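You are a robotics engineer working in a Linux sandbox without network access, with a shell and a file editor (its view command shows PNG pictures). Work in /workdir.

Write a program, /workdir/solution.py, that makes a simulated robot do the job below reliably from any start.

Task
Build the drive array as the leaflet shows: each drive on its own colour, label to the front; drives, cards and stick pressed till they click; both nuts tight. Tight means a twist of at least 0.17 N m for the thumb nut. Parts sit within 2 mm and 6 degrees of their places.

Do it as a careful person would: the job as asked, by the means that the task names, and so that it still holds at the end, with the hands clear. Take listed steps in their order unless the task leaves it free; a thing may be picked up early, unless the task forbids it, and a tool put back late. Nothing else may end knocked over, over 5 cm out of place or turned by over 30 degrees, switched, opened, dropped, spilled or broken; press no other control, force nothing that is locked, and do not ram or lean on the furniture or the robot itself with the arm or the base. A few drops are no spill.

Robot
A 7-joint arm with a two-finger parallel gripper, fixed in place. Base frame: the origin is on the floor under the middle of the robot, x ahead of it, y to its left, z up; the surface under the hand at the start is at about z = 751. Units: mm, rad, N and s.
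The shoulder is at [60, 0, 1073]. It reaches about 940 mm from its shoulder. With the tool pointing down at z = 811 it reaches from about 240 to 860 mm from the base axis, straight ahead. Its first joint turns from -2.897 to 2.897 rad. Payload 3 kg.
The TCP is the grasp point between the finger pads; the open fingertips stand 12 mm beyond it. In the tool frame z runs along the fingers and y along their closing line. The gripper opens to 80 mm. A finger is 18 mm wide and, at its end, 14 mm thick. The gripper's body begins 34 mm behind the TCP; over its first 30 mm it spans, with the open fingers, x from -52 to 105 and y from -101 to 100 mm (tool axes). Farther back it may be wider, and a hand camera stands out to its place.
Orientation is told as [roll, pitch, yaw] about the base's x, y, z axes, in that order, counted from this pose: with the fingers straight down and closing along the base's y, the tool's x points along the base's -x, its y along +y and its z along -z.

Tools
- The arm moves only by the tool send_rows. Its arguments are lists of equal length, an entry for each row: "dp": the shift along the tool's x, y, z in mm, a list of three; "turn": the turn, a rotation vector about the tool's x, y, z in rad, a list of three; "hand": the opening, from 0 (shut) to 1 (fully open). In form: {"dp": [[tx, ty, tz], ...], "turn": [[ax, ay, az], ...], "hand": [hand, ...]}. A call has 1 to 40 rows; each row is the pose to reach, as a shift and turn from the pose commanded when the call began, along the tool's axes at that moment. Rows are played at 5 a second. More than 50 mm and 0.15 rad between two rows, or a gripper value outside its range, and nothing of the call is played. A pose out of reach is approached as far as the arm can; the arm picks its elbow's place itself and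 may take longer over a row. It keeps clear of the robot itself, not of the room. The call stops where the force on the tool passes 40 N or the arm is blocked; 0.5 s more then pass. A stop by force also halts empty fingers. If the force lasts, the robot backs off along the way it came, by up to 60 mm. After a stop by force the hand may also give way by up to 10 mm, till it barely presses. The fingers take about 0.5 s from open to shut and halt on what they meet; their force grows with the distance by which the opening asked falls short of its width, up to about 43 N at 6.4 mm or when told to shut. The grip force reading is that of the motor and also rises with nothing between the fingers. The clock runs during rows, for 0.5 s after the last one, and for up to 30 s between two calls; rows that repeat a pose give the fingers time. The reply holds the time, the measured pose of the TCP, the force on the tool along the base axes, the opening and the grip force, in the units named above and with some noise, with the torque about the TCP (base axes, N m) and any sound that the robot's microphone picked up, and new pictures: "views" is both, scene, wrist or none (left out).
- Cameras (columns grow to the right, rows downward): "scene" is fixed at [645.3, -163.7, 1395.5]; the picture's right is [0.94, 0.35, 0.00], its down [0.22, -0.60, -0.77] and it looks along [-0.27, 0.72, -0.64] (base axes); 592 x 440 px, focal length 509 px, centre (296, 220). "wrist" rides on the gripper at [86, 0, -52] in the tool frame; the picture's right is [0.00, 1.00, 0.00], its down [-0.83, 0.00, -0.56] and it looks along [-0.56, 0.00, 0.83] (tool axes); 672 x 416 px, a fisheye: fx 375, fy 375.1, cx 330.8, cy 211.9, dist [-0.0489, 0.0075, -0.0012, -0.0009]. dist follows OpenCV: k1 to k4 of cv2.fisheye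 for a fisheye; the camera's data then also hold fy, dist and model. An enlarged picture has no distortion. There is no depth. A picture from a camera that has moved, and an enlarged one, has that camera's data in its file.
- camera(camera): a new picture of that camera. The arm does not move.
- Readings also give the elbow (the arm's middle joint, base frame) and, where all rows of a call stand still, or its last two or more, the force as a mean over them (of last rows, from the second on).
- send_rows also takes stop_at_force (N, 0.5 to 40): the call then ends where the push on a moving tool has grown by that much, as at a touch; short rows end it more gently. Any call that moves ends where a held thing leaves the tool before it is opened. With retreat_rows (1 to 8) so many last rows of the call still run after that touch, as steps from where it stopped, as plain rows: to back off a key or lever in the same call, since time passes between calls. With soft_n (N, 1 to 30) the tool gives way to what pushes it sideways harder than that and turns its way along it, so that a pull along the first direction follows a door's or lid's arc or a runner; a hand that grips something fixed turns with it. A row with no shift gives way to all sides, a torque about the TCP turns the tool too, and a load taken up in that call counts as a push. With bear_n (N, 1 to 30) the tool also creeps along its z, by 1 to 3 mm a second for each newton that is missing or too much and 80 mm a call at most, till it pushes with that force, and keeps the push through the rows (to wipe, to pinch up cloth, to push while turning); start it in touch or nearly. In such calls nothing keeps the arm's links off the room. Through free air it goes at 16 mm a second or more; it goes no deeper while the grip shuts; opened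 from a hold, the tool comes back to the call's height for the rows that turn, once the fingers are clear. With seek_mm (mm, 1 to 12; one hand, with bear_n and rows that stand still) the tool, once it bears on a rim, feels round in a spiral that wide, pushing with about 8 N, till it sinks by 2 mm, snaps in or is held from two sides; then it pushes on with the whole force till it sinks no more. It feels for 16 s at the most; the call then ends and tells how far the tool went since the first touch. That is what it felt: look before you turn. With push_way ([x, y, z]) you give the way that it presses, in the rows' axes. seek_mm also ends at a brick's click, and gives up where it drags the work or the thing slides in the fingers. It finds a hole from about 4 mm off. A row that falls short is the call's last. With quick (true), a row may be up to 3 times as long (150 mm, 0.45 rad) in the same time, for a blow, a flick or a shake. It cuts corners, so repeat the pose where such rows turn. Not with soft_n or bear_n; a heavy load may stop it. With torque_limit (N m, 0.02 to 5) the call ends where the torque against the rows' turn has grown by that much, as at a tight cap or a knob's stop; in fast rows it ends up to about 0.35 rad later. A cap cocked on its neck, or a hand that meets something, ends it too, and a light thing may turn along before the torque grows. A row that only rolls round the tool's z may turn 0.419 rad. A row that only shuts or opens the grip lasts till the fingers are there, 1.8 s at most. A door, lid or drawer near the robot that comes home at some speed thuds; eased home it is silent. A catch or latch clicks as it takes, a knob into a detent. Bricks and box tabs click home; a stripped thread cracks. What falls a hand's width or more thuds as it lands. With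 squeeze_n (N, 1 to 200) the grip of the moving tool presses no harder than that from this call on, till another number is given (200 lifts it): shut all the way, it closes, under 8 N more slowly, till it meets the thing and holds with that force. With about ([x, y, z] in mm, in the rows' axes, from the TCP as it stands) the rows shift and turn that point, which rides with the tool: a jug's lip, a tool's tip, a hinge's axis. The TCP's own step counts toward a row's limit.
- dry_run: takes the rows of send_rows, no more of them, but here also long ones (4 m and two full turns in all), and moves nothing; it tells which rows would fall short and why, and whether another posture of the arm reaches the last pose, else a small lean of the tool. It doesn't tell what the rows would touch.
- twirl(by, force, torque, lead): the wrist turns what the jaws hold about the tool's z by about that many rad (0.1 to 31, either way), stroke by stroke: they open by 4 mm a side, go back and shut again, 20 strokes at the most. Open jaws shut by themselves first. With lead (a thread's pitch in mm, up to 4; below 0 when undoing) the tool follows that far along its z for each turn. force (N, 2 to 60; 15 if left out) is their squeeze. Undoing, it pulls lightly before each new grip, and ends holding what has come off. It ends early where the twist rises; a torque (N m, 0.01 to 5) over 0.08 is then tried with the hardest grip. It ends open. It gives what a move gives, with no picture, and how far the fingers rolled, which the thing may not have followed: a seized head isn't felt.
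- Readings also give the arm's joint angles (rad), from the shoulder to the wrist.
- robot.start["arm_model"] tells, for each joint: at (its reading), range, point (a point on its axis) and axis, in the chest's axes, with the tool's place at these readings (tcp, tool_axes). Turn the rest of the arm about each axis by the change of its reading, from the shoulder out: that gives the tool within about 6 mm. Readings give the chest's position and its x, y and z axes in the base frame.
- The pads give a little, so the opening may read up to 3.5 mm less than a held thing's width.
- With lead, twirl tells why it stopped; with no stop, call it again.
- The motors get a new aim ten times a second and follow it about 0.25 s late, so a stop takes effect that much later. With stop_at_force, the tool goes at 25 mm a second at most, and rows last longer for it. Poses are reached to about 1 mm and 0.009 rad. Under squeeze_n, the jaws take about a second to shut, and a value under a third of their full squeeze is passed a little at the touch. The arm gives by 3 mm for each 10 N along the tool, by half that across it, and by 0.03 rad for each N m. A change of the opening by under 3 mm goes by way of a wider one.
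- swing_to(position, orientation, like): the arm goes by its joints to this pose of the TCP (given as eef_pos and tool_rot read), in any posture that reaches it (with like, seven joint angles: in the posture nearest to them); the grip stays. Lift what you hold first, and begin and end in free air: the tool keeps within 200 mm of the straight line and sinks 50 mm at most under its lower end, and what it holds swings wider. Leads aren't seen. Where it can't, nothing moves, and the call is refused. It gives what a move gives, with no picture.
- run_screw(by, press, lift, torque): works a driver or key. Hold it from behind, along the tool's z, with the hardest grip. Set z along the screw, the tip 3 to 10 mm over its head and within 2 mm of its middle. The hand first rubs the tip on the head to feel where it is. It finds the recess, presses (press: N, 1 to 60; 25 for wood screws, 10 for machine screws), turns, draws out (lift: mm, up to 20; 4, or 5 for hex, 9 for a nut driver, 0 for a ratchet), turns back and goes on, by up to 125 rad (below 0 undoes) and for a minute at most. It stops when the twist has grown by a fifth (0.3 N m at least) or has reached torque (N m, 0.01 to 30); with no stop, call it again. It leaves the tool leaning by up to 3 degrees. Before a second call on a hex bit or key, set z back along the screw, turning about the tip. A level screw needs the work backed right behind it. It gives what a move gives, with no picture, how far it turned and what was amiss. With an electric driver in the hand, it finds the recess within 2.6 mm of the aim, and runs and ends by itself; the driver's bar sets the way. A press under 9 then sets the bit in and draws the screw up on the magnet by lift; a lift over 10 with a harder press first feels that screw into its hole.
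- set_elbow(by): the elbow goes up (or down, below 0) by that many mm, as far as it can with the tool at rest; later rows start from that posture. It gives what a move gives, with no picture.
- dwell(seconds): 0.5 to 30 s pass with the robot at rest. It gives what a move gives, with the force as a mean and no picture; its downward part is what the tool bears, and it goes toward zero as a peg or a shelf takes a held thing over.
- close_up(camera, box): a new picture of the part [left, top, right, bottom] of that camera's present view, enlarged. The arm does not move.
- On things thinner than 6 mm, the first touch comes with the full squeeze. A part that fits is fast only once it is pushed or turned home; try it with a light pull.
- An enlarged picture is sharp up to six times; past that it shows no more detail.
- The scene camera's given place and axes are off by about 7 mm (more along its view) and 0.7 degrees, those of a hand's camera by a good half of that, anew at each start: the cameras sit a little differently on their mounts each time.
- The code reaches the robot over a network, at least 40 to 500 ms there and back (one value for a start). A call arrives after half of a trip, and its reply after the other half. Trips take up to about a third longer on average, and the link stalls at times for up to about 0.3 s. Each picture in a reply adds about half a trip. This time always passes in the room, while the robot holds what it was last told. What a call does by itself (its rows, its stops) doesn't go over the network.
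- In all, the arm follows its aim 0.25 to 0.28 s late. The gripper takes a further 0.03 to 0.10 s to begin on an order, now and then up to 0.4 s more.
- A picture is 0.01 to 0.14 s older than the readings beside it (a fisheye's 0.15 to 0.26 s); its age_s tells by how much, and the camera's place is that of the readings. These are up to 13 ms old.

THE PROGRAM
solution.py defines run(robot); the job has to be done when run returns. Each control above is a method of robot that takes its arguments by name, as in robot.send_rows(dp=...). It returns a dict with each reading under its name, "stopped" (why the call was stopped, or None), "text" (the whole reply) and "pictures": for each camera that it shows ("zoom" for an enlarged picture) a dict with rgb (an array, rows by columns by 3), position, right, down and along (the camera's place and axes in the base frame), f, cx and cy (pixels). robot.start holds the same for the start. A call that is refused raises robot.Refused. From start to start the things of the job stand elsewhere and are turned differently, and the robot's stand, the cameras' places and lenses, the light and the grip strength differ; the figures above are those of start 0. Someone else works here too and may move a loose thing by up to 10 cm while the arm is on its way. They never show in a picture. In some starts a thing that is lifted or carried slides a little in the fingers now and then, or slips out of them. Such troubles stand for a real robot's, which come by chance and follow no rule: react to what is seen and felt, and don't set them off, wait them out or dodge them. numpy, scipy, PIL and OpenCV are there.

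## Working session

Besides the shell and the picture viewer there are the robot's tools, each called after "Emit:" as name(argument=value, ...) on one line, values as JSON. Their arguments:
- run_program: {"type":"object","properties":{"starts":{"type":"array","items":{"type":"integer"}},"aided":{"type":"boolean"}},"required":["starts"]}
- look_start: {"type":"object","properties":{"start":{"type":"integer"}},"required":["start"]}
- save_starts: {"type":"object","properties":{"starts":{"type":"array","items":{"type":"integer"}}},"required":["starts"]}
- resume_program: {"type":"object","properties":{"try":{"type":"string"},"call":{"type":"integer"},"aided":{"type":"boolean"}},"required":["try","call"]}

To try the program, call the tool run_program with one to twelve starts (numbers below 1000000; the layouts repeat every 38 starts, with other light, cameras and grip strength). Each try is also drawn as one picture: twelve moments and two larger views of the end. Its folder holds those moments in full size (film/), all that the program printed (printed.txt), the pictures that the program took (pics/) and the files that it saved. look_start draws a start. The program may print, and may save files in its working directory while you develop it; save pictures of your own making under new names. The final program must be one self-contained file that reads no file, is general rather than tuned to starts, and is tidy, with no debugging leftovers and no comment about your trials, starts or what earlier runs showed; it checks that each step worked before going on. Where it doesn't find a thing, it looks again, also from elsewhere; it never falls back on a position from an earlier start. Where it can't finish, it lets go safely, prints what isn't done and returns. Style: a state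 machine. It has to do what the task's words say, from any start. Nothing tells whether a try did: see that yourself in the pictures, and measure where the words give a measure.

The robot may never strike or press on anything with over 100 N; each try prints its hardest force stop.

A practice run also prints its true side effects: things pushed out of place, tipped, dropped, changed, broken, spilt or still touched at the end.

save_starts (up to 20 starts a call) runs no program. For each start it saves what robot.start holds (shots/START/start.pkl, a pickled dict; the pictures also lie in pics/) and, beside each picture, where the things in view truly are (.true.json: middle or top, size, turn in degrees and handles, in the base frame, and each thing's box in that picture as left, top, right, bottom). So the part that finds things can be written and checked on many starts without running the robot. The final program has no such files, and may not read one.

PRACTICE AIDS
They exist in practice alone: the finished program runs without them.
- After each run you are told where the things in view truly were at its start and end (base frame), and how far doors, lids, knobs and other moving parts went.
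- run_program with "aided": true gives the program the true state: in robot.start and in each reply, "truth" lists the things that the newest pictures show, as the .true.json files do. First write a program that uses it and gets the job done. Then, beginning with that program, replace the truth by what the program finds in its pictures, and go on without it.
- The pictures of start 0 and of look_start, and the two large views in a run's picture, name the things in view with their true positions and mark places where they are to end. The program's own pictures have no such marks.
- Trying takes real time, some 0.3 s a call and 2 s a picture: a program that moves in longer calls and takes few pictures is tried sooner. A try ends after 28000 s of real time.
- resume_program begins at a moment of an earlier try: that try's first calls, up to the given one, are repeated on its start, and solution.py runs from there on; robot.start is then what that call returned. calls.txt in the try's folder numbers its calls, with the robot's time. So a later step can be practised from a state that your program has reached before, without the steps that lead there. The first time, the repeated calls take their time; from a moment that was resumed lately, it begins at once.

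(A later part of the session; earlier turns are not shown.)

```bash
cd /workdir && cat src/70* ; cat devtail.py; cat dev.sh build.sh
```

```text
# ----------------------------------------------------------------------------- the job

class Job:
    """The state machine: each state is a method that returns the next one's name."""

    def __init__(self, robot):
        self.robot, self.arm = robot, Arm(robot)
        self.scene = Scene(self.arm)
        self.part = self.plan = self.held = self.goal = None
        self.state = 'orient'

    def step(self):
        try:
            self.state = getattr(self, self.state)()
        except Trouble as trouble:
            log('TROUBLE', self.part and self.part.name, trouble)
            print('trouble', self.part and self.part.name, trouble.args[0][:60])
            self.state = trouble.args[1]
            if self.part is None:
                self.state = 'end'
                return
            self.part.troubles = getattr(self.part, 'troubles', 0) + 1
            if self.state in ('end', 'recover') or self.part.troubles > 1:
                self.state = 'skip'

    def skip(self):
        arm = self.arm
        self.part.skipped = True
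        if self.held is not None and arm.opening > 0.3 and self.plan is not None:
            self.scene.travel(raised(self.origin, 30), self.outline())
            arm.feel(raised(self.origin, -2), 5)
            self.part.pose = self.plan.start
        self.held = None
        arm.set_grip(self.plan.openings[0] if self.plan and np.isfinite(self.plan.cost) else 80)
        arm.feel(self.scene.room.aloft(arm.aim), 8, 15)
        arm.grip = 80.0
        return 'choose'

    def search(self):
        scene = self.scene
        self.held = None
        self.arm.feel(self.scene.room.aloft(self.arm.aim), 8, 15)
        self.arm.set_grip(80)
        scene.survey()
        self.part.pose = None
        for part in scene.parts:
            if not part.done and part.pose is not None and scene.fit_standing(part, scene.pictures, part.pose, 2).quality < 0.4:
                part.pose = None
        missing = [p for p in scene.parts if p.pose is None]
        scene.detect(missing, scene.pictures, scene.room.mat, MAT + 120)
        log('SEARCH', [(p.name, p.pose is not None and brief(p.pose)) for p in missing])
        return 'locate'

    def orient(self):
        eyes = self.scene.eyes
        pictures = {camera: eyes.wrap(camera, data, self.arm.pose) for camera, data in eyes.first.items()}
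        if not self.scene.orient(pictures) or not self.scene.calibrate_hand_camera():
            raise Trouble('the chassis was not found', 'orient')
        return 'survey'

    def survey(self):
        scene = self.scene
        for _ in range(3):
            missing = [p for p in scene.parts if p.pose is None]
            if missing:
                scene.survey()
                scene.detect(missing, scene.pictures, scene.room.mat, MAT + 120)
        return 'choose'

    def choose(self):
        self.part = next((p for p in self.scene.parts if not p.done and not hasattr(p, 'skipped')), None)
        return 'locate' if self.part else 'end'

    def free_seats(self, part):
        taken = [p.seat for p in self.scene.parts if p.done and p.kind == part.kind]
        return [self.scene.chassis @ seat @ twin for seat in part.seats
                if all(distance(seat, T) > 5 for T in taken) for twin in part.twins]

    def make_plan(self):
        part, scene = self.part, self.scene
        self.plan = Planner(scene.room, scene.obstacles(part), part).plan(part.pose, self.free_seats(part))
        if np.isinf(self.plan.cost):
            raise Trouble('the hand has no room for it', 'end')

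    def free_height(self, tool, opening, least):
        """How far above that pose the hand has room all round, and at least that far."""
        relief = Relief(self.scene.room.mat, self.scene.obstacles(self.part))
        heights = least + np.arange(0, 160, 5.0)
        tools = np.array([raised(tool, h) for h in heights])
        gaps = np.minimum(relief.finger_gap(tools, opening), relief.gaps(tools, BODY_SKIN).min(-1))
        return heights[np.argmax(np.r_[gaps[:-1] > 6, True])]

    def locate(self):
        part, scene, arm = self.part, self.scene, self.arm
        if part.pose is None:
            raise Trouble('not found', 'survey')
        self.make_plan()
        pictures = [scene.side_look(part, self.plan.start @ self.plan.grip.hold)]
        found = scene.fit_standing(part, pictures, part.pose, 5)
        if found.quality < 0.45:
            raise Trouble('it is not where it was', 'search')
        part.pose = found.pose
        scene.settle_facing(part, scene.pictures + pictures)
        self.make_plan()
        plan = self.plan
        tool = plan.start @ plan.grip.hold
        self.above = apply(plan.start, part.model.corners)[:, 2].max() - apply(tool, HAND_CORNERS)[:, 2].min()
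        scene.travel(raised(tool, self.free_height(tool, 80, self.above + 25)))
        pictures.append(scene.close_picture(part, part.pose))
        found = scene.fit_standing(part, pictures, plan.start, 2)
        if scene.fit_standing(part, pictures[1:], found.pose, 1).quality < 0.4:
            raise Trouble('it is not where it was', 'search')
        part.pose = found.pose
        return 'pick'

    def pick(self):
        part, arm, grip = self.part, self.arm, self.plan.grip
        across = unit((part.pose @ grip.hold)[:3, 1] * [1, 1, 0])
        lean = across * (across @ np.cross(UP, part.pose[:3, 2])) * bool(part.lifted)
        tool = frame(R=rot(lean) @ rot(UP * yaw_of(part.pose))) @ grip.hold
        tool = shifted(tool, apply(part.pose @ grip.hold, PAD) - apply(tool, PAD))
        arm.set_grip(self.plan.openings[0])
        arm.rest(8)
        tare = arm.force
        if not arm.lower(tool, PAD, (self.above + 14, self.above + 6, 8, 0)):
            raise Trouble(f'the fingers met something ({arm.stopped})', 'locate')
        error = inverse(arm.pose) @ tool
        arm.set_grip(0)
        if not max(grip.width - 4.5, 0.4) < arm.opening < grip.width + 1.5:
            raise Trouble(f'the fingers closed to {arm.opening} mm', 'locate')
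        self.held = frame(error[:3, 3] * [1, 0, 1], rot(rotvec(error[:3, :3]) * [0, 1, 0])) @ inverse(grip.hold)
        part.pose, self.origin = None, arm.aim
        if not arm.feel(raised(arm.aim, 22), 5):
            raise Trouble(f'it did not come free ({arm.stopped})', 'locate')
        arm.rest(8)
        self.load = (tare - arm.force)[2]
        return 'carry'

    def outline(self):
        return np.vstack([hand_corners(self.arm.opening), apply(self.held, self.part.model.corners)])

    def measure_held(self):
        """Fits the part in the fingers, between which it may have slid."""
        part, scene = self.part, self.scene
        pose = self.arm.pose @ self.held
        pictures = [scene.close_picture(part, pose, 12, camera) for camera in ('wrist', 'scene')]
        tool = pictures[0].carrier
        (x, y, z), none = self.held[:3, :3], np.zeros(3)
        turn = 1 / part.model.radius
        basis = np.array([np.r_[x, none], np.r_[z, none], np.r_[none, y * turn],
                          np.r_[y, none], np.r_[none, x * turn], np.r_[none, z * turn]])
        found = fit(pictures, part.model, tool @ self.held, basis, [4, 4, 4], [1, 1, 1, 0.4, 0.3, 0.3],
                    apply(inverse(self.held), PAD), scene.others(part))
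        return found, inverse(tool) @ found.pose

    def carry(self):
        part, scene, arm, plan = self.part, self.scene, self.arm, self.plan
        self.goal = plan.end
        part.seat = inverse(scene.chassis) @ plan.end if plan.seated else None
        tool = plan.end @ inverse(self.held)
        entry = part.entry if plan.seated else 0
        scene.travel(raised(tool, self.free_height(tool, arm.opening, entry + 22)), self.outline())
        return 'align' if plan.seated else 'park'

    def park(self):
        part, arm = self.part, self.arm
        tool, foot = self.goal @ inverse(self.held), self.held[:3, 3]
        if arm.lower(tool, foot, (14, 6)):
            arm.feel(raised(arm.aim, -12), 3, 1)
        part.pose, part.lifted = levelled(arm.pose @ self.held, self.goal[2, 3]), 0
        self.let_go()
        return 'locate'

    def align(self):
        part, scene, arm = self.part, self.scene, self.arm
        found, held = self.measure_held()
        if found.quality < 0.25 or arm.opening < 0.3:
            raise Trouble('it is not in the fingers', 'search')
        pictures = [scene.eyes.picture('wrist', apply(scene.chassis, rounded(250, 132, 20)))]
        if scene.refit_chassis(pictures, part.seat[:3, 3], [(part.model, found.pose)]).quality < 0.6:
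            raise Trouble('the chassis is not where it was', 'search')
        self.goal = scene.chassis @ part.seat
        return 'insert'

    def height_left(self):
        """How far the held part is above its goal."""
        return (self.arm.pose @ self.held)[2, 3] - self.goal[2, 3]

    def sink(self, level, force, step):
        return self.arm.feel(raised(self.arm.aim, level - self.height_left()), force, step)

    def insert(self):
        part, arm = self.part, self.arm
        tool, foot = self.goal @ inverse(self.held), self.held[:3, 3]
        arm.heard = ''
        arm.lower(tool, foot, part.entry + np.array([14, 8, 3]))
        if part.kind == 'nut':
            self.sink(0, 6, 1)
            if self.height_left() > 8.5:
                arm.seek()
            if self.height_left() > 8.5:
                raise Trouble('it does not go onto the post', 'end')
            return 'tighten'
        if not self.sink(part.entry - 8, 16, 1) and self.height_left() > part.entry - 3:
            arm.seek()
        while self.height_left() > 12:
            arm.rest(3)
            arm.aim = shifted(arm.aim, np.round(0.12 * arm.force * [1, 1, 0]))
            if not self.sink(max(self.height_left() - 20, 8), 16, 3):
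                break
        if self.height_left() > 0.5:
            self.sink(-7, 16, 1)
        if part.click and not arm.heard:
            self.sink(-12, 30, 1)
        if self.height_left() > 1.5:
            raise Trouble('it does not go in', 'end')
        return 'release'

    def let_go(self):
        arm = self.arm
        arm.set_grip(self.plan.openings[1])
        self.held = None
        if not arm.feel(raised(arm.aim, self.free_height(arm.aim, arm.grip, 35)), 5, 8):
            raise Trouble(f'the hand caught on something ({arm.stopped})', 'check')
        arm.grip = 80.0

    def release(self):
        self.part.done, self.part.pose = True, self.goal
        self.let_go()
        return 'check'

    def check(self):
        part, scene, arm = self.part, self.scene, self.arm
        arm.feel(scene.room.aloft(arm.aim), 8, 15)
        pictures = [scene.close_picture(part, part.pose, 8, camera) for camera in ('wrist', 'scene')]
        basis = free_basis(part.model)[[3, 0, 1, 2, 4, 5]]
        found = fit(pictures, part.model, part.pose, basis, [8], [4, 0.4, 0.4, 0.4, 0.6, 0.6],
                    others=scene.others(part), floor=min(part.entry, 12))
        return 'choose'

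    def tighten(self):
        arm = self.arm
        arm.note(self.robot.twirl(by=2, force=25, torque=0.25, lead=1.0))
        arm.grip = min(arm.opening, 80.0)
        return 'release'


def run(robot):
    job = Job(robot)
    while job.state != 'end':
        job.step()

# ---- development wrapper
import pickle, time, os, traceback
np.set_printoptions(precision=2, suppress=True, linewidth=220)
import sys,types
_M=types.ModuleType('core'); sys.modules['core']=_M
for _c in (Solid,Model,Plan,Grip): _c.__module__='core'; setattr(_M,_c.__name__,_c)
LOG=open('log.txt','w'); T0=time.time()
def log(*a): print(*a,file=LOG,flush=True)
def brief(T): return '%s r%s'%(T[:3,3].round(1),np.degrees(rotvec(T[:3,:3])).round(1))
class Spy:
    def __init__(s,robot,n=0): s.r=robot; s.n=n; s.start=robot.start; s.Refused=robot.Refused; s.job=None; s.pics=0; s.inhand=None
    def __getattr__(s,name):
        def call(**kw):
            try: r=getattr(s.r,name)(**kw)
            except s.Refused as e: log('    REFUSED',name,str(e)[:200]); s.n+=1; raise
            s.n+=1
            if 'truth' in r and s.job: watch(s,r)
            if 'eef_pos' not in r: s.pics+=1; return r
            extra=[l for l in r['text'].split('\n') if l.split(':')[0] not in ('t','eef_pos','tool_rot','contact_force','wrist_torque','opening','grip_force','joint angles','elbow','chest position','chest axes','mean force','mean torque') and not l.startswith('joints allow')]
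            extra=['STOP' if l.startswith('stopped in row') and 'as much as was asked' in l else l for l in extra]
            opts={k:(np.round(v,2).tolist()) for k,v in kw.items() if k not in('dp','turn','hand','like','orientation','position')}
            j=s.job; rel=''
            if j and j.held is not None and j.goal is not None and j.state not in('pick','carry'):
                T=shifted(frame(r['eef_pos'],Rotation.from_euler('xyz',r['tool_rot']).as_matrix()@TOOL_DOWN),j.arm.bias)@j.held
                rel='rel '+brief(inverse(j.goal)@T)
            if extra or rel or (j and j.state=='pick'):
                log('    #%d %s'%(s.n,name[:5]),len(kw.get('dp',())),opts or '','t%.0f'%r['t'],'F',r.get('mean force',r['contact_force']),'Q',r.get('mean torque',r['wrist_torque']),'o',r['opening'],rel,' | '.join(extra)[:400])
            return r
        return call
SEEN=[]; KEY={'card':'controller'}
def watch(s,r):
    j=s.job; things=r['truth']; things=things.get('things',things) if isinstance(things,dict) else things
    tool=frame(r['eef_pos'],Rotation.from_euler('xyz',r['tool_rot']).as_matrix()@TOOL_DOWN) if 'eef_pos' in r else j.arm.read
    for t in things:
        c=np.array(t['centre']); rel=apply(inverse(tool),c)
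        if j.held is not None and KEY.get(j.part.kind,j.part.kind) in t['name'] and np.linalg.norm(rel-apply(j.held,j.part.model.middle))<25:
            d=apply(inverse(tool@j.held),c)-j.part.model.middle; v=np.r_[d,t.get('tilt',0),np.degrees(wrapped(np.radians(t['yaw'])-yaw_of(tool@j.held),np.pi))]
            if getattr(s,'inhand',None) is None or s.inhand[0] is not j.held or np.abs(v-s.inhand[1]).max()>1.9: log('    HELD #%d'%s.n,j.state,t['name'],v.round(1)); s.inhand=(j.held,v)
            SEEN.append((t['name'],c,t['yaw'],t.get('tilt',0))); del SEEN[:-400]
        elif not any(n==t['name'] and np.linalg.norm(c-p)<2.5 and abs(wrapped(y-t['yaw'],360))<4 and abs(k-t.get('tilt',0))<4 for n,p,y,k in SEEN+FIRST):
            if any(n==t['name'] for n,*_ in FIRST) and s.n>32: log('    TRUTH #%d'%s.n,j.state,t['name'],c,t['yaw'],t.get('tilt'))
            FIRST.append((t['name'],c,t['yaw'],t.get('tilt',0)))
FIRST=[]
def packed(p): return dict({a:b for a,b in vars(p).items() if a not in('tone','rgb','past_robot')},jpg=cv2.imencode('.jpg',p.rgb,[1,95])[1])
def unpacked(v):
    p=Picture.__new__(Picture); vars(p).update(v); p.rgb=cv2.imdecode(v['jpg'],1); return p
_fit=fit; FITS=[]
def fit(pictures,model,pose,*a,**k):
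    f=_fit(pictures,model,pose,*a,**k)
    if len(pictures)<=3 and pictures[0].dist is None:
        name=next((n for n,m in MODELS.items() if m is model),'?')
        log('    fit',len(FITS),name,len(pictures),'q%.2f'%f.quality,[len(e.points) for e in f.edges],'d',brief(inverse(pose)@f.pose),'sd',f.spread.round(1))
        FITS.append(0); pickle.dump((name,[packed(p) for p in pictures],pose,f.pose),open('fit%03d.pkl'%(len(FITS)-1),'wb'))
    return f
def snapshot(job,spy):
    sc=job.scene; d=dict(n=spy.n,arm={k:v for k,v in vars(job.arm).items() if k not in('robot','chain')},
        job={k:v for k,v in vars(job).items() if k not in('robot','arm','scene','part')},mat=sc.room.mat,part=sc.parts.index(job.part) if job.part else None,
        scene={k:v for k,v in vars(sc).items() if k not in('arm','eyes','parts','room','pictures')},eyes=dict(mounts=sc.eyes.mounts,casts=sc.eyes.casts),
        parts=[{k:v for k,v in vars(p).items() if k not in('model',)} for p in sc.parts])
    if not os.path.exists('snap0.pkl'): pickle.dump(dict(start=spy.start,pics=[packed(p) for p in sc.pictures]),open('snap0.pkl','wb'))
    pickle.dump(d,open('snap%d.pkl'%spy.n,'wb'))
def restore(robot,folder,n):
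    z=pickle.load(open(folder+'/snap0.pkl','rb')); d=pickle.load(open(folder+'/snap%d.pkl'%n,'rb'))
    spy=Spy(robot,n); spy.start=z['start']; job=Job(spy); vars(job.arm).update(d['arm']); vars(job).update(d['job']); sc=job.scene; vars(sc).update(d['scene']); vars(sc.eyes).update(d['eyes'])
    sc.room=Room(job.arm.chain,d['mat']); sc.pictures=[unpacked(v) for v in z['pics']]; order=[]
    for v in d['parts']:
        p=next(p for p in sc.parts if p.name==v['name']); vars(p).update({k:x for k,x in v.items() if k not in('entry','click','seats','weight')}); order.append(p)
    if d['part'] is not None: job.part=order[d['part']]
    return spy,job
RESUME=None; ONLY=None; HOOK=None
def run(robot):
    if RESUME: spy,job=restore(robot,*RESUME)
    else: spy=Spy(robot); job=Job(spy)
    spy.job=job; last=None
    if HOOK: return HOOK(job)
    while job.state!='end':
        st=job.state
        if st in('choose','insert','tighten','align','pick'): snapshot(job,spy)
        if st=='choose':
            if last=='survey':
                log('mount',job.scene.eyes.mounts,'chassis',brief(job.scene.chassis),'mat',brief(job.scene.room.mat))
                for p in job.scene.parts: log('  ',p.name,None if p.pose is None else brief(p.pose),np.round(getattr(p,'facing',[]),2))
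            if ONLY: job.scene.parts.sort(key=lambda p:not any(k in p.name for k in ONLY))
            if ONLY and all(p.done for p in job.scene.parts if any(k in p.name for k in ONLY)): break
        log('#%d pic%d %s %s (%.0fs)'%(spy.n,spy.pics,st,job.part.name if job.part and st=='locate' else '',time.time()-T0))
        try: job.step()
        except Exception: log(traceback.format_exc()); print('CRASH',traceback.format_exc()[-400:]); break
        if st=='locate' and job.plan: h=job.plan.grip.hold; log('    plan %.1f w%.0f lean%.0f pad'%(job.plan.cost,job.plan.grip.width,np.degrees(lean_of(h))),apply(h,PAD).round(1),np.round(job.plan.openings,1),job.plan.seated,np.round(getattr(job.part,'facing',[]),2))
        if st=='pick': log('    load %.2f'%getattr(job,'load',0))
        last=st
    print('done',sum(p.done for p in job.scene.parts),'real %.0fs'%(time.time()-T0))
#!/bin/bash
# dev.sh [run_folder call] ["only list"]
cd /workdir; ./build.sh devtail.py
if [ -n "$1" ] && [ "$1" != "-" ]; then echo "RESUME=('/workdir/runs/$1',$2)" >> solution.py; fi
if [ -n "$3" ]; then echo "ONLY=$3" >> solution.py; fi
python3 -c "import ast;ast.parse(open('solution.py').read())"
#!/bin/bash
# build.sh [dev tail]
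cd /workdir; cat src/*.py > core.py; cat core.py $1 > solution.py
```

```bash
cd /workdir; cat lg.sh seg.sh held.py moved.py chk.py; ls runs | tail -30
```

```text
#!/bin/bash
# lg.sh run [from] [to]
sed -e "s/{'stop_at_force': \([0-9.]*\)}/<\1/" -e 's/send_ //' -e 's/np.float64(\(-\?[0-9]*\.[0-9][0-9]\)[0-9]*)/\1/g' -e 's/, / /g' -e 's/  */ /g' -e 's/\[ /[/g' -e 's/ \]/]/g' /workdir/runs/$1/log.txt | sed -n "${2:-1},${3:-\$}p" | cut -c1-${W:-230}
#!/bin/bash
# seg.sh run from_call to_call
awk -v a=$2 -v b=$3 '{ if (match($0,/#[0-9]+/)) n=substr($0,RSTART+1,RLENGTH-1)+0; if (n>=a && n<=b) print }' /workdir/runs/$1/log.txt | sed -e "s/{'stop_at_force': \([0-9.]*\)}/<\1/" -e 's/send_ //' -e 's/, / /g' -e 's/  */ /g' -e 's/\[ /[/g' -e 's/ \]/]/g' -e 's/ sd \[.*//' -e 's/ t[0-9]* F/ F/' -e 's/ pic[0-9]*//' | { [ -n "$Q" ] && cat || sed -e 's/Q \[[^]]*\] //'; } | grep -v '^ #[0-9]* [0-9]* <5 F[^|]*o [0-9.]* $' | cut -c1-${W:-170}
import sys,re,glob
import numpy as np
for d in sorted(glob.glob('runs/%s_start*'%sys.argv[1])):
    print('==',d[5:]); part=''; first=None; out=[]
    for l in open(d+'/log.txt'):
        m=re.match(r'#(\d+) pic\d+ locate (.*) \(',l)
        if m: part=m.group(2); first=None
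        m=re.match(r'\s+HELD #(\d+) (\w+) (.*) \[(.*)\]',l)
        if m:
            v=np.array(m.group(4).split(),float)
            if first is None: first=v
            if np.abs(v-first)[:3].max()>2.4 or abs(v[3])>3 or (abs(v[4]-first[4])>3 and 'nut' not in part and 'sleeve' not in part and m.group(2)!='tighten'):
                if m.group(2) not in('tighten','release'): out.append('%s #%s %s %s'%(part.split()[-1],m.group(1),m.group(2),' '.join('%g'%x for x in v.round(0))))
        if 'TROUBLE' in l and 'stopped in row 1: the force' not in l: out.append('T '+l[8:110].strip())
    print('\n'.join('   '+o for o in out[:int(sys.argv[2]) if len(sys.argv)>2 else 14]))
import sys,re,glob
KEY={'card':'controller'}
for d in sorted(glob.glob('runs/%s_start*'%sys.argv[1])):
    part=''; out=[]
    for l in open(d+'/log.txt'):
        m=re.match(r'#(\d+) pic\d+ locate (.*) \(',l)
        if m: part=m.group(2)
        m=re.match(r'\s+TRUTH #(\d+) (\w+) (.*) \[(.*)\] (.*)',l)
        if m:
            same=any(w in m.group(3) for w in part.split()[-1:]+['memory']*('memory' in part)) and ('drive' not in part or part.split()[0] in m.group(3))
            if not same or m.group(2) in('locate','survey'): out.append('%s #%s %s [%s] %s (at %s)'%(m.group(3),m.group(1),m.group(2),' '.join(m.group(4).split()),m.group(5),part))
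    print('==',d[5:],len(out)); print('\n'.join('   '+o for o in out[:int(sys.argv[2]) if len(sys.argv)>2 else 6]))
import sys,re,glob,collections
import numpy as np
R=collections.defaultdict(list)
for d in sorted(glob.glob('runs/%s_start*'%sys.argv[1])):
    st=''
    for l in open(d+'/log.txt'):
        m=re.match(r'#(\d+) pic\d+ (\w+)',l)
        if m: st=m.group(2)
        m=re.match(r'\s+fit (\d+) (\w+) (\d) q([\d.]+) (\[.*?\]) d \[(.*?)\] r\[(.*?)\]',l)
        if m and st==sys.argv[2] and m.group(2)!='chassis':
            v=np.array(m.group(6).split(),float); r=np.array(m.group(7).split(),float)
            R[m.group(2)].append('%s:q%d z%.1f%s%s'%(d.split('start')[1],float(m.group(4))*100,v[2],' xy%.0f'%np.hypot(*v[:2]) if np.hypot(*v[:2])>1.2 else '',' r%.0f'%np.abs(r).max() if np.abs(r).max()>1.5 else ''))
for k,v in R.items(): print(k,' '.join(v))
010_start14
010_start2
011_start0
012_start9
013_start9
014_start9
015_start9
016_start9
017_start9
018_start9
019_start9
020_start9
021_start9
022_start9
023_start9
024_start9
025_start16
025_start19
025_start21
025_start5
026_start21
026_start9
027_start16
027_start19
027_start21
027_start24
027_start28
027_start34
027_start35
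027_start5
```

View /workdir/start0/pics/000_scene.png

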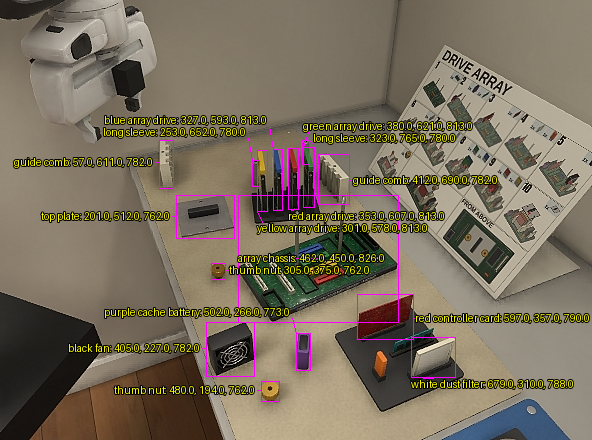

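```bash
cd /workdir && ./seg.sh 027_start35 1 420 | grep -v "fit " | cut -c1-150 | head -230
```

```text
#24 survey (26s)
mount {'wrist': array([-0.34 -1.43 2.92 -1.47 -2.28 -3.76]) 'scene': array([-1.59 -5.55 7.25 1.96 -8.55 -0.51])} chassis [380.6 424.8 752.2] r[0. -0.1
 purple battery [417.2 85.3 751.9] r[-0. 0.5 -137.3] []
 memory card [528. 244.3 757.7] r[3.6 -0.9 133.7] []
 red controller card [479.6 257.5 758.4] r[-1.4 -0.1 -47.] [0.25 0.03]
 dust filter [559.9 211.8 758.] r[-2.2 0.4 134.1] []
 orange stick [492.3 178.9 757.9] r[-0.6 0.8 130.9] []
 fan [124.6 484.4 751.8] r[-1. 0.1 -176.7] []
 first comb [93.9 634.3 752.4] r[0.2 0.1 34.2] []
 second comb [171.7 737.8 752.2] r[0.4 0.2 -145.] []
 first sleeve [245.1 299.5 751.8] r[0.5 -0.4 133.9] []
 second sleeve [120.7 828.1 752.2] r[0.2 -0.9 135.3] []
 green drive [277. 592.4 758.3] r[-0.1 -0.2 159.8] [0.25 0.25]
 blue drive [255.2 536.6 758.8] r[0.1 -0.3 -20.1] [-0.16 -0.11]
 yellow drive [245.2 508.3 758.7] r[-0. -0.2 -20.4] [0.08 0.64]
 red drive [265.4 564.6 758.3] r[0.2 0.3 -21.1] [0.18 0.45]
 top plate [-20. 589.1 752.6] r[-0.4 0.5 168.6] []
 first thumb nut [361.2 160.3 751.7] r[-0.5 -0.6 136.9] []
 second thumb nut [390.3 275.1 751.6] r[2.8 2. 140.] []
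#46 choose (196s)
#46 locate purple battery (196s)
 plan 0.4 w34 lean7 pad [0. 0. 37.] [47.5 41.5] True []
#53 pick (215s)
 #54 3 F [0.06 -0.22 -0.26] o 48.0 
 #55 8 F [0.07 -0.12 0.1] o 48.0 
 #60 3 F [-0.11 -0.12 0.39] o 33.4 
 HELD #61k purple cache battery [0.3 -0.4 0.1 0. -0.]
 #62 8 F [-0.07 0.07 -0.35] o 33.4 
 load 0.45
#62 carry (221s)
#65 align (229s)
 #66 2 F [-0.12 -0.25 -0.6] o 33.4 rel [0.1 -0.2 29.9] r[-0. -0.2 -0.1] 
#69 insert (233s)
 #70 2 <5 F [0.3 0.5 -1.6] o 33.4 rel [0.7 0.3 22.4] r[-0. -0.2 0.] 
 #71 2 <5 F [-0.4 0.1 0.0] o 33.4 rel [-0.6 -0.5 15.9] r[-0. -0.2 0.] 
 #72 2 <5 F [0.1 0.2 -0.7] o 33.4 rel [0.3 -1. 10.8] r[-0. -0.2 0.] 
 #73 11 <16 F [0.2 -0.5 -0.6] o 33.4 rel [-0.5 -0.5 0.7] r[-0. -0.2 0.] 
 #74 8 <16 F [-0.9 -1.8 2.8] o 33.4 rel [-0.5 0.1 0.4] r[-0. -0.2 0.] STOP
#74 release (237s)
 #75 3 F [0.19 -0.19 0.09] o 41.4 rel [0.1 1.1 0.3] r[-0. -0.2 0.] 
#76 check (239s)
#80 choose (242s)
#80 locate memory card (242s)
 plan 2.2 w4 lean14 pad [0. -28. 28.] [18. 12.] True []
#87 pick (252s)
 #88 3 F [-0.14 -0.02 -0.06] o 17.8 
 #89 8 F [0.02 0.14 0.06] o 17.8 
 #94 3 F [0.58 -0.38 0.09] o 2.6 
 #96 8 F [0.06 0.19 -0.08] o 2.5 
 load 0.14
#96 carry (257s)
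#99 align (265s)
 #100 2 F [0.02 0.02 -0.26] o 2.5 rel [-0.1 -0.4 28.] r[-0.1 0. -0.2] 
#103 insert (269s)
 #104 2 <5 F [-0.1 0.8 0.3] o 2.5 rel [-0.2 0.3 18.2] r[-0.1 0. -0.1] 
 #105 1 <5 F [-0.2 1.2 -0.5] o 2.5 rel [-0.3 0.1 13.] r[-0.1 0.1 -0.2] 
 #106 1 <5 F [0.0 -0.1 0.4] o 2.5 rel [-0.1 0.4 7.8] r[-0.1 0. -0.1] 
 #107 11 <16 F [-1.1 -1.8 8.4] o 2.5 rel [0. 0.3 -0.2] r[0. 0.1 -0.2] heard: snap
#107 release (272s)
 #108 3 F [0.01 -0.09 -0.15] o 12.6 rel [0.1 0.2 -0.3] r[-0.1 0.1 -0.2] 
#109 check (275s)
#113 choose (279s)
#113 locate red controller card (279s)
 plan 1.2 w2 lean21 pad [0. 20.9 56.] [15.6 9.6] True [0.04 0.65]
#120 pick (289s)
 #121 3 F [-0.04 0.24 0.1] o 15.0 
 #122 8 F [0.07 0.02 -0.06] o 15.0 
 #127 3 F [0.61 -0.71 -0.29] o 1.0 
 TRUTH #128k white dust filter [556. 215. 788.] -46.0 0
 HELD #128k red controller card [-3.5 -0.5 -1. 0. 0.2]
 #129 8 F [-0.09 0.09 -0.51] o 1.1 
 load 0.45
#129 carry (295s)
#132 align (304s)
 #133 2 F [0.01 0.05 -0.53] o 1.1 rel [0.1 0.4 30.5] r[0.1 -0.1 0.2] 
#136 insert (308s)
 #137 2 <5 F [0.6 0.1 -1.0] o 1.1 rel [-1. -0.8 21.] r[0.1 -0.1 0.2] 
 #138 2 <5 F [0.4 -0.4 -0.8] o 1.1 rel [-0.2 0.7 15.6] r[0.1 -0.1 0.3] 
 #139 2 <5 F [0.7 -0.2 0.2] o 1.1 rel [0.7 -0.2 11.] r[0.1 -0.1 0.3] 
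 #140 12 <16 F [-1.9 -1.6 10.6] o 1.1 rel [0.7 0. 3.8] r[-0.4 -0. 0.2] 
 #141 11 <16 F [-2.1 -2.4 2.5] o 1.1 rel [0.6 0.2 0.9] r[-0.3 0.1 0.] heard: snap | STOP
#141 release (314s)
 #142 3 F [-0.11 -0.35 0.48] o 10.3 rel [0.2 -0.4 0.] r[0.1 -0. -0.] 
#143 check (316s)
#147 choose (319s)
#147 locate dust filter (319s)
 plan 0.5 w60 lean0 pad [0. 0. 52.] [73.7 67.7] True []
#154 pick (329s)
 #155 3 F [-0.1 -0.14 0.28] o 74.1 
 #156 8 F [0.02 0.05 -0.03] o 74.1 
 #161 3 F [0.12 0.05 1.62] o 59.5 
 HELD #162k white dust filter [-0.2 -0.4 -0.1 1. 0.4]
 #163 8 F [-0.12 0.11 -0.17] o 59.5 
 load 0.14
#163 carry (335s)
#166 align (345s)
 #167 2 F [-0.11 -0.12 -0.07] o 59.5 rel [-1.8 -0.6 36.7] r[-0.1 0. -0.1] 
#170 insert (349s)
 #171 3 <5 F [-0.2 0.7 -0.6] o 59.5 rel [0.4 -0.6 23.8] r[-0.1 0. -0.1] 
 #172 2 <5 F [0.5 -0.6 -0.2] o 59.5 rel [0.2 1. 17.9] r[-0.1 0. -0.1] 
 #173 2 <5 F [-1.0 0.0 0.1] o 59.5 rel [0.8 -0.7 13.8] r[-0.1 -0. -0.1] 
 #174 12 <16 F [0.0 -0.3 -1.3] o 59.5 rel [0.4 -0.7 1.5] r[-0. 0. -0.1] 
 #175 9 <16 F [-2.2 -3.5 12.6] o 59.5 rel [1.6 -0.1 -0.4] r[0.3 0. -0.2] 
#175 release (356s)
 #176 3 F [-0.28 -0.11 -0.02] o 67.3 rel [1.4 -0.3 -0.2] r[0.3 0.1 -0.2] 
#177 check (358s)
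#181 choose (362s)
#181 locate orange stick (362s)
 plan 0.2 w8 lean0 pad [-2.5 0. 42.5] [22. 16.] True []
#188 pick (370s)
 #189 3 F [0.19 -0.06 0.0] o 21.6 
 #190 8 F [0.06 -0.11 -0.24] o 21.6 
 #195 3 F [-0.54 0.03 1.81] o 7.3 
 #197 8 F [0.1 -0.02 -0.09] o 7.3 
 load -0.15
#197 carry (374s)
#200 align (386s)
 #201 2 F [0.05 0.02 -0.19] o 7.3 rel [-1.3 -1. 32.4] r[0.1 0.1 0.3] 
#204 insert (390s)
 #205 2 <5 F [0.6 0.3 -0.6] o 7.3 rel [-0.3 -0.1 25.5] r[0.1 0.1 -0.2] 
 #206 2 <5 F [0.2 -0.3 -0.2] o 7.3 rel [-0.6 0. 17.7] r[0.1 0.2 -0.2] 
 #207 1 <5 F [0.8 -0.4 -0.7] o 7.3 rel [-0.3 0.1 14.] r[0.1 0.1 -0.] 
 #208 12 <16 F [-1.3 -5.5 6.0] o 7.3 rel [-0.2 -0.3 5.4] r[-0.2 0.5 -0.3] 
 #209 13 <16 F [-5.0 -8.7 18.4] o 7.3 rel [0.2 0. 0.3] r[-0.1 0.3 -0.2] heard: snap
#209 release (400s)
 #210 3 F [-0.04 -0.27 0.44] o 16.3 rel [0.1 -0. 0.4] r[-0. 0.2 -0.2] 
#211 check (403s)
#215 choose (409s)
#215 locate fan (409s)
 plan 0.3 w60 lean14 pad [0. 0. 55.5] [73.7 67.7] True []
#222 pick (421s)
 #223 3 F [0.08 -0.1 -0.29] o 74.1 
 #224 8 F [-0.14 -0.09 -0.09] o 74.1 
 #229 3 F [-0.34 0.01 1.86] o 59.6 
 HELD #230k black fan [0.1 0.4 -0.1 0. -0.1]
 #231 8 F [0.06 -0.02 -0.32] o 59.6 
 load 0.23
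#231 carry (428s)
#234 align (439s)
 #235 2 F [0.06 -0.33 -0.56] o 59.6 rel [0.2 -0.7 31.6] r[-0.1 -0. -0.3] 
#238 insert (444s)
 #239 2 <5 F [0.6 -0.4 -0.7] o 59.6 rel [-0.3 0.2 24.3] r[-0.1 -0.2 0.1] 
 #240 2 <5 F [-0.1 0.8 0.4] o 59.6 rel [-0.4 -0.1 17.7] r[-0.1 -0. 0.1] 
 #241 1 <5 F [-0.1 0.5 0.2] o 59.6 rel [-0.4 -0.1 13.3] r[-0.1 -0. 0.1] 
 #242 12 <16 F [3.6 -0.6 0.6] o 59.6 rel [-0.8 -0.3 1.8] r[-0.4 -0.2 0.] 
 #243 9 <16 F [-2.3 -5.0 13.4] o 59.6 rel [-0.5 -0.2 -0.6] r[-0.1 0.2 0.1] 
#243 release (451s)
 #244 3 F [-0.01 -0.05 0.0] o 67.7 rel [-0.6 -0.2 -0.5] r[-0.1 0.2 0.1] 
#245 check (454s)
#249 choose (458s)
#249 locate first comb (458s)
 plan 0.9 w20 lean14 pad [2.3 33. 59.] [34. 28.] True []
#256 pick (469s)
 #257 3 F [-0.08 0.04 -0.01] o 33.5 
 #258 8 F [-0.03 -0.03 -0.11] o 33.5 
 #263 3 F [0.04 0.43 -0.31] o 19.5 
 HELD #264k guide comb [1.4 0.3 0.7 1. 0.]
 #265 8 F [-0.07 -0.07 -0.97] o 19.5 
 load 0.86
#265 carry (474s)
#268 align (482s)
 #269 2 F [-0.33 -0.09 -0.92] o 19.5 rel [-0.1 -0.5 156.2] r[-0.1 0. -0.2] 
#272 insert (485s)
 #273 2 <5 F [-1.0 0.8 -0.7] o 19.5 rel [-0.1 -0. 146.8] r[-0.1 -0.1 -0.2] 
 #274 1 <5 F [-0.5 -0.5 -0.4] o 19.5 rel [-0.4 0.2 143.5] r[-0.1 0. -0.2] 
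 #275 2 <5 F [-0.2 -0.7 -0.9] o 19.5 rel [-0.6 0.1 136.8] r[-0.1 0. -0.2] 
 #276 11 <16 F [-1.0 0.2 -0.5] o 19.5 rel [-0.2 0.5 125.3] r[-0.1 0. -0.2] 
 #277 3 F [0.05 0.15 -0.94] o 19.5 rel [-0.2 0.5 125.3] r[-0.1 0. -0.2] 
 #278 7 <16 F [0.6 -0.6 -0.4] o 19.5 rel [0.3 0. 105.5] r[-0.1 -0.1 -0.2] 
 #279 3 F [-0.12 -0.08 -0.85] o 19.5 rel [0.3 0. 105.2] r[-0.1 -0.1 -0.2] 
 #280 7 <16 F [-1.2 -0.2 -1.6] o 19.5 rel [-0.4 0.5 84.3] r[-0.1 0. -0.2] 
 #281 3 F [-0.13 0.07 -0.7] o 19.5 rel [-0.4 0.5 84.5] r[-0.1 0. -0.2] 
 #282 7 <16 F [0.8 2.7 0.7] o 19.5 rel [0.2 0.5 66.2] r[-0.1 0. -0.3] 
 #283 3 F [-0.2 2.31 -0.31] o 19.5 rel [0.3 0.5 66.1] r[-0.1 0. -0.3] 
 #284 7 <16 F [0.7 0.9 -0.8] o 19.5 rel [0.4 0.3 44.6] r[-0.1 -0.1 -0.2] 
 #285 3 F [-0.12 0.0 -1.22] o 19.5 rel [0.2 0.4 44.9] r[-0.1 0. -0.2] 
 #286 7 <16 F [-0.7 -0.1 -1.6] o 19.5 rel [0.4 -0.2 24.7] r[-0.1 -0.1 -0.2] 
 #287 3 F [0.06 0.13 -0.9] o 19.5 rel [0.2 -0. 24.9] r[-0.1 0. -0.2] 
 #288 6 <16 F [-0.3 0.3 -1.9] o 19.5 rel [-0.4 0.3 8.7] r[-0.1 0. -0.2] 
 #289 16 <16 F [0.2 0.5 1.9] o 19.5 rel [-0.5 -0.2 -0.7] r[-0.1 0. -0.] STOP
#289 release (504s)
 #290 3 F [0.35 0.05 0.12] o 27.5 rel [-0.1 -0.3 -1.] r[-0.1 0. -0.] 
#291 check (507s)
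#295 choose (511s)
#295 locate second comb (511s)
 plan 3.1 w20 lean0 pad [2.3 0. 52.] [34. 34.] False []
#302 pick (520s)
 #303 3 F [0.35 -0.01 0.05] o 33.4 
 #304 8 F [0.02 0.24 -0.05] o 33.4 
 #309 3 F [0.04 0.15 0.05] o 19.3 
 HELD #310k guide comb [2.7 0.5 -0. 1. -0.]
 #311 8 F [0.07 -0.09 -0.94] o 19.3 
 load 0.89
#311 carry (526s)
#314 park (534s)
 #315 2 <5 F [-0.5 -0.4 0.2] o 19.3 rel [0.1 -0.4 14.2] r[-0. -0. 0.] 
 #316 2 <5 F [0.0 -0.4 -1.4] o 19.3 rel [-0.3 0.9 5.7] r[-0. -0. 0.] 
 #317 12 <3 F [-0.5 0.6 -0.1] o 19.3 rel [0.1 1. -0.3] r[-0. -0. 0.] STOP
 #318 3 F [0.2 0.08 0.24] o 34.7 rel [0.1 1. -0.3] r[-0. -0. 0.] 
#319 locate second comb (538s)
 plan 1.6 w20 lean14 pad [2.3 44. 59.] [34. 25.5] True []
#327 pick (548s)
 #328 3 F [-0.12 0.11 -0.13] o 33.6 
 #329 8 F [0.01 0.06 0.04] o 33.6 
 #334 3 F [-0.37 -0.33 0.01] o 19.5 
 HELD #335k guide comb [2.4 0.5 -0.1 1. 0.1]
 #336 8 F [0.13 -0.14 -0.9] o 19.5 
 load 0.94
#336 carry (553s)
#339 align (560s)
 #340 2 F [-0.44 0.06 -0.98] o 19.5 rel [0. -0.6 156.1] r[0.1 -0. 0.2] 
#343 insert (563s)
 #344 2 <5 F [0.1 0.5 -0.4] o 19.5 rel [0.5 0.7 148.2] r[0.1 -0. 0.2] 
 #345 2 <5 F [-0.3 0.5 -0.3] o 19.5 rel [-0.1 -0. 141.2] r[0.1 -0. 0.2] 
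 #346 1 <5 F [0.0 0.4 -0.9] o 19.5 rel [0.4 0.3 136.9] r[0.1 -0. 0.2] 
 #347 11 <16 F [0.3 0.0 -0.8] o 19.5 rel [-0.3 -0.2 127.4] r[0.1 -0. 0.2] 
 #348 3 F [-0.2 -0.11 -0.81] o 19.5 rel [-0.3 -0.2 127.5] r[0.1 -0. 0.2] 
 #349 7 <16 F [-1.2 2.2 -0.6] o 19.5 rel [-0.6 0. 107.4] r[0.2 0.1 0.1] 
 #350 3 F [-1.17 0.39 -1.21] o 19.5 rel [-0.5 0. 107.4] r[0.2 -0. 0.1] 
 #351 7 <16 F [0.2 0.3 -1.0] o 19.5 rel [-0.6 -0.2 86.3] r[0.1 -0. 0.2] 
 #352 3 F [-0.05 0.14 -0.94] o 19.5 rel [-0.6 -0.3 86.5] r[0.1 -0. 0.2] 
 #353 7 <16 F [-0.9 0.7 0.6] o 19.5 rel [-0.6 -0.1 67.3] r[0.1 -0. 0.2] 
 #354 3 F [-0.27 -0.36 -0.95] o 19.5 rel [-0.6 -0.1 67.4] r[0.1 -0. 0.2] 
 #355 7 <16 F [-2.3 -1.6 -0.3] o 19.5 rel [-0.7 -0.3 46.5] r[0.1 -0. -0.1] 
 #356 3 F [-2.41 -1.4 -0.62] o 19.5 rel [-0.6 -0.3 46.5] r[0.1 -0. -0.] 
 #357 7 <16 F [-1.3 -2.9 1.3] o 19.5 rel [-0.5 -0.1 28.] r[-0.1 -0. -0.] 
 #358 3 F [-0.38 -2.43 -0.17] o 19.5 rel [-0.4 -0. 27.9] r[-0.1 -0. -0.] 
 #359 7 <16 F [0.2 0.1 -1.0] o 19.5 rel [-0.6 0.3 7.5] r[0.1 -0. 0.2] 
 #360 15 <16 F [0.7 -1.1 1.2] o 19.5 rel [-0.7 -0.2 -0.2] r[0.1 -0. 0.1] STOP
#360 release (578s)
```

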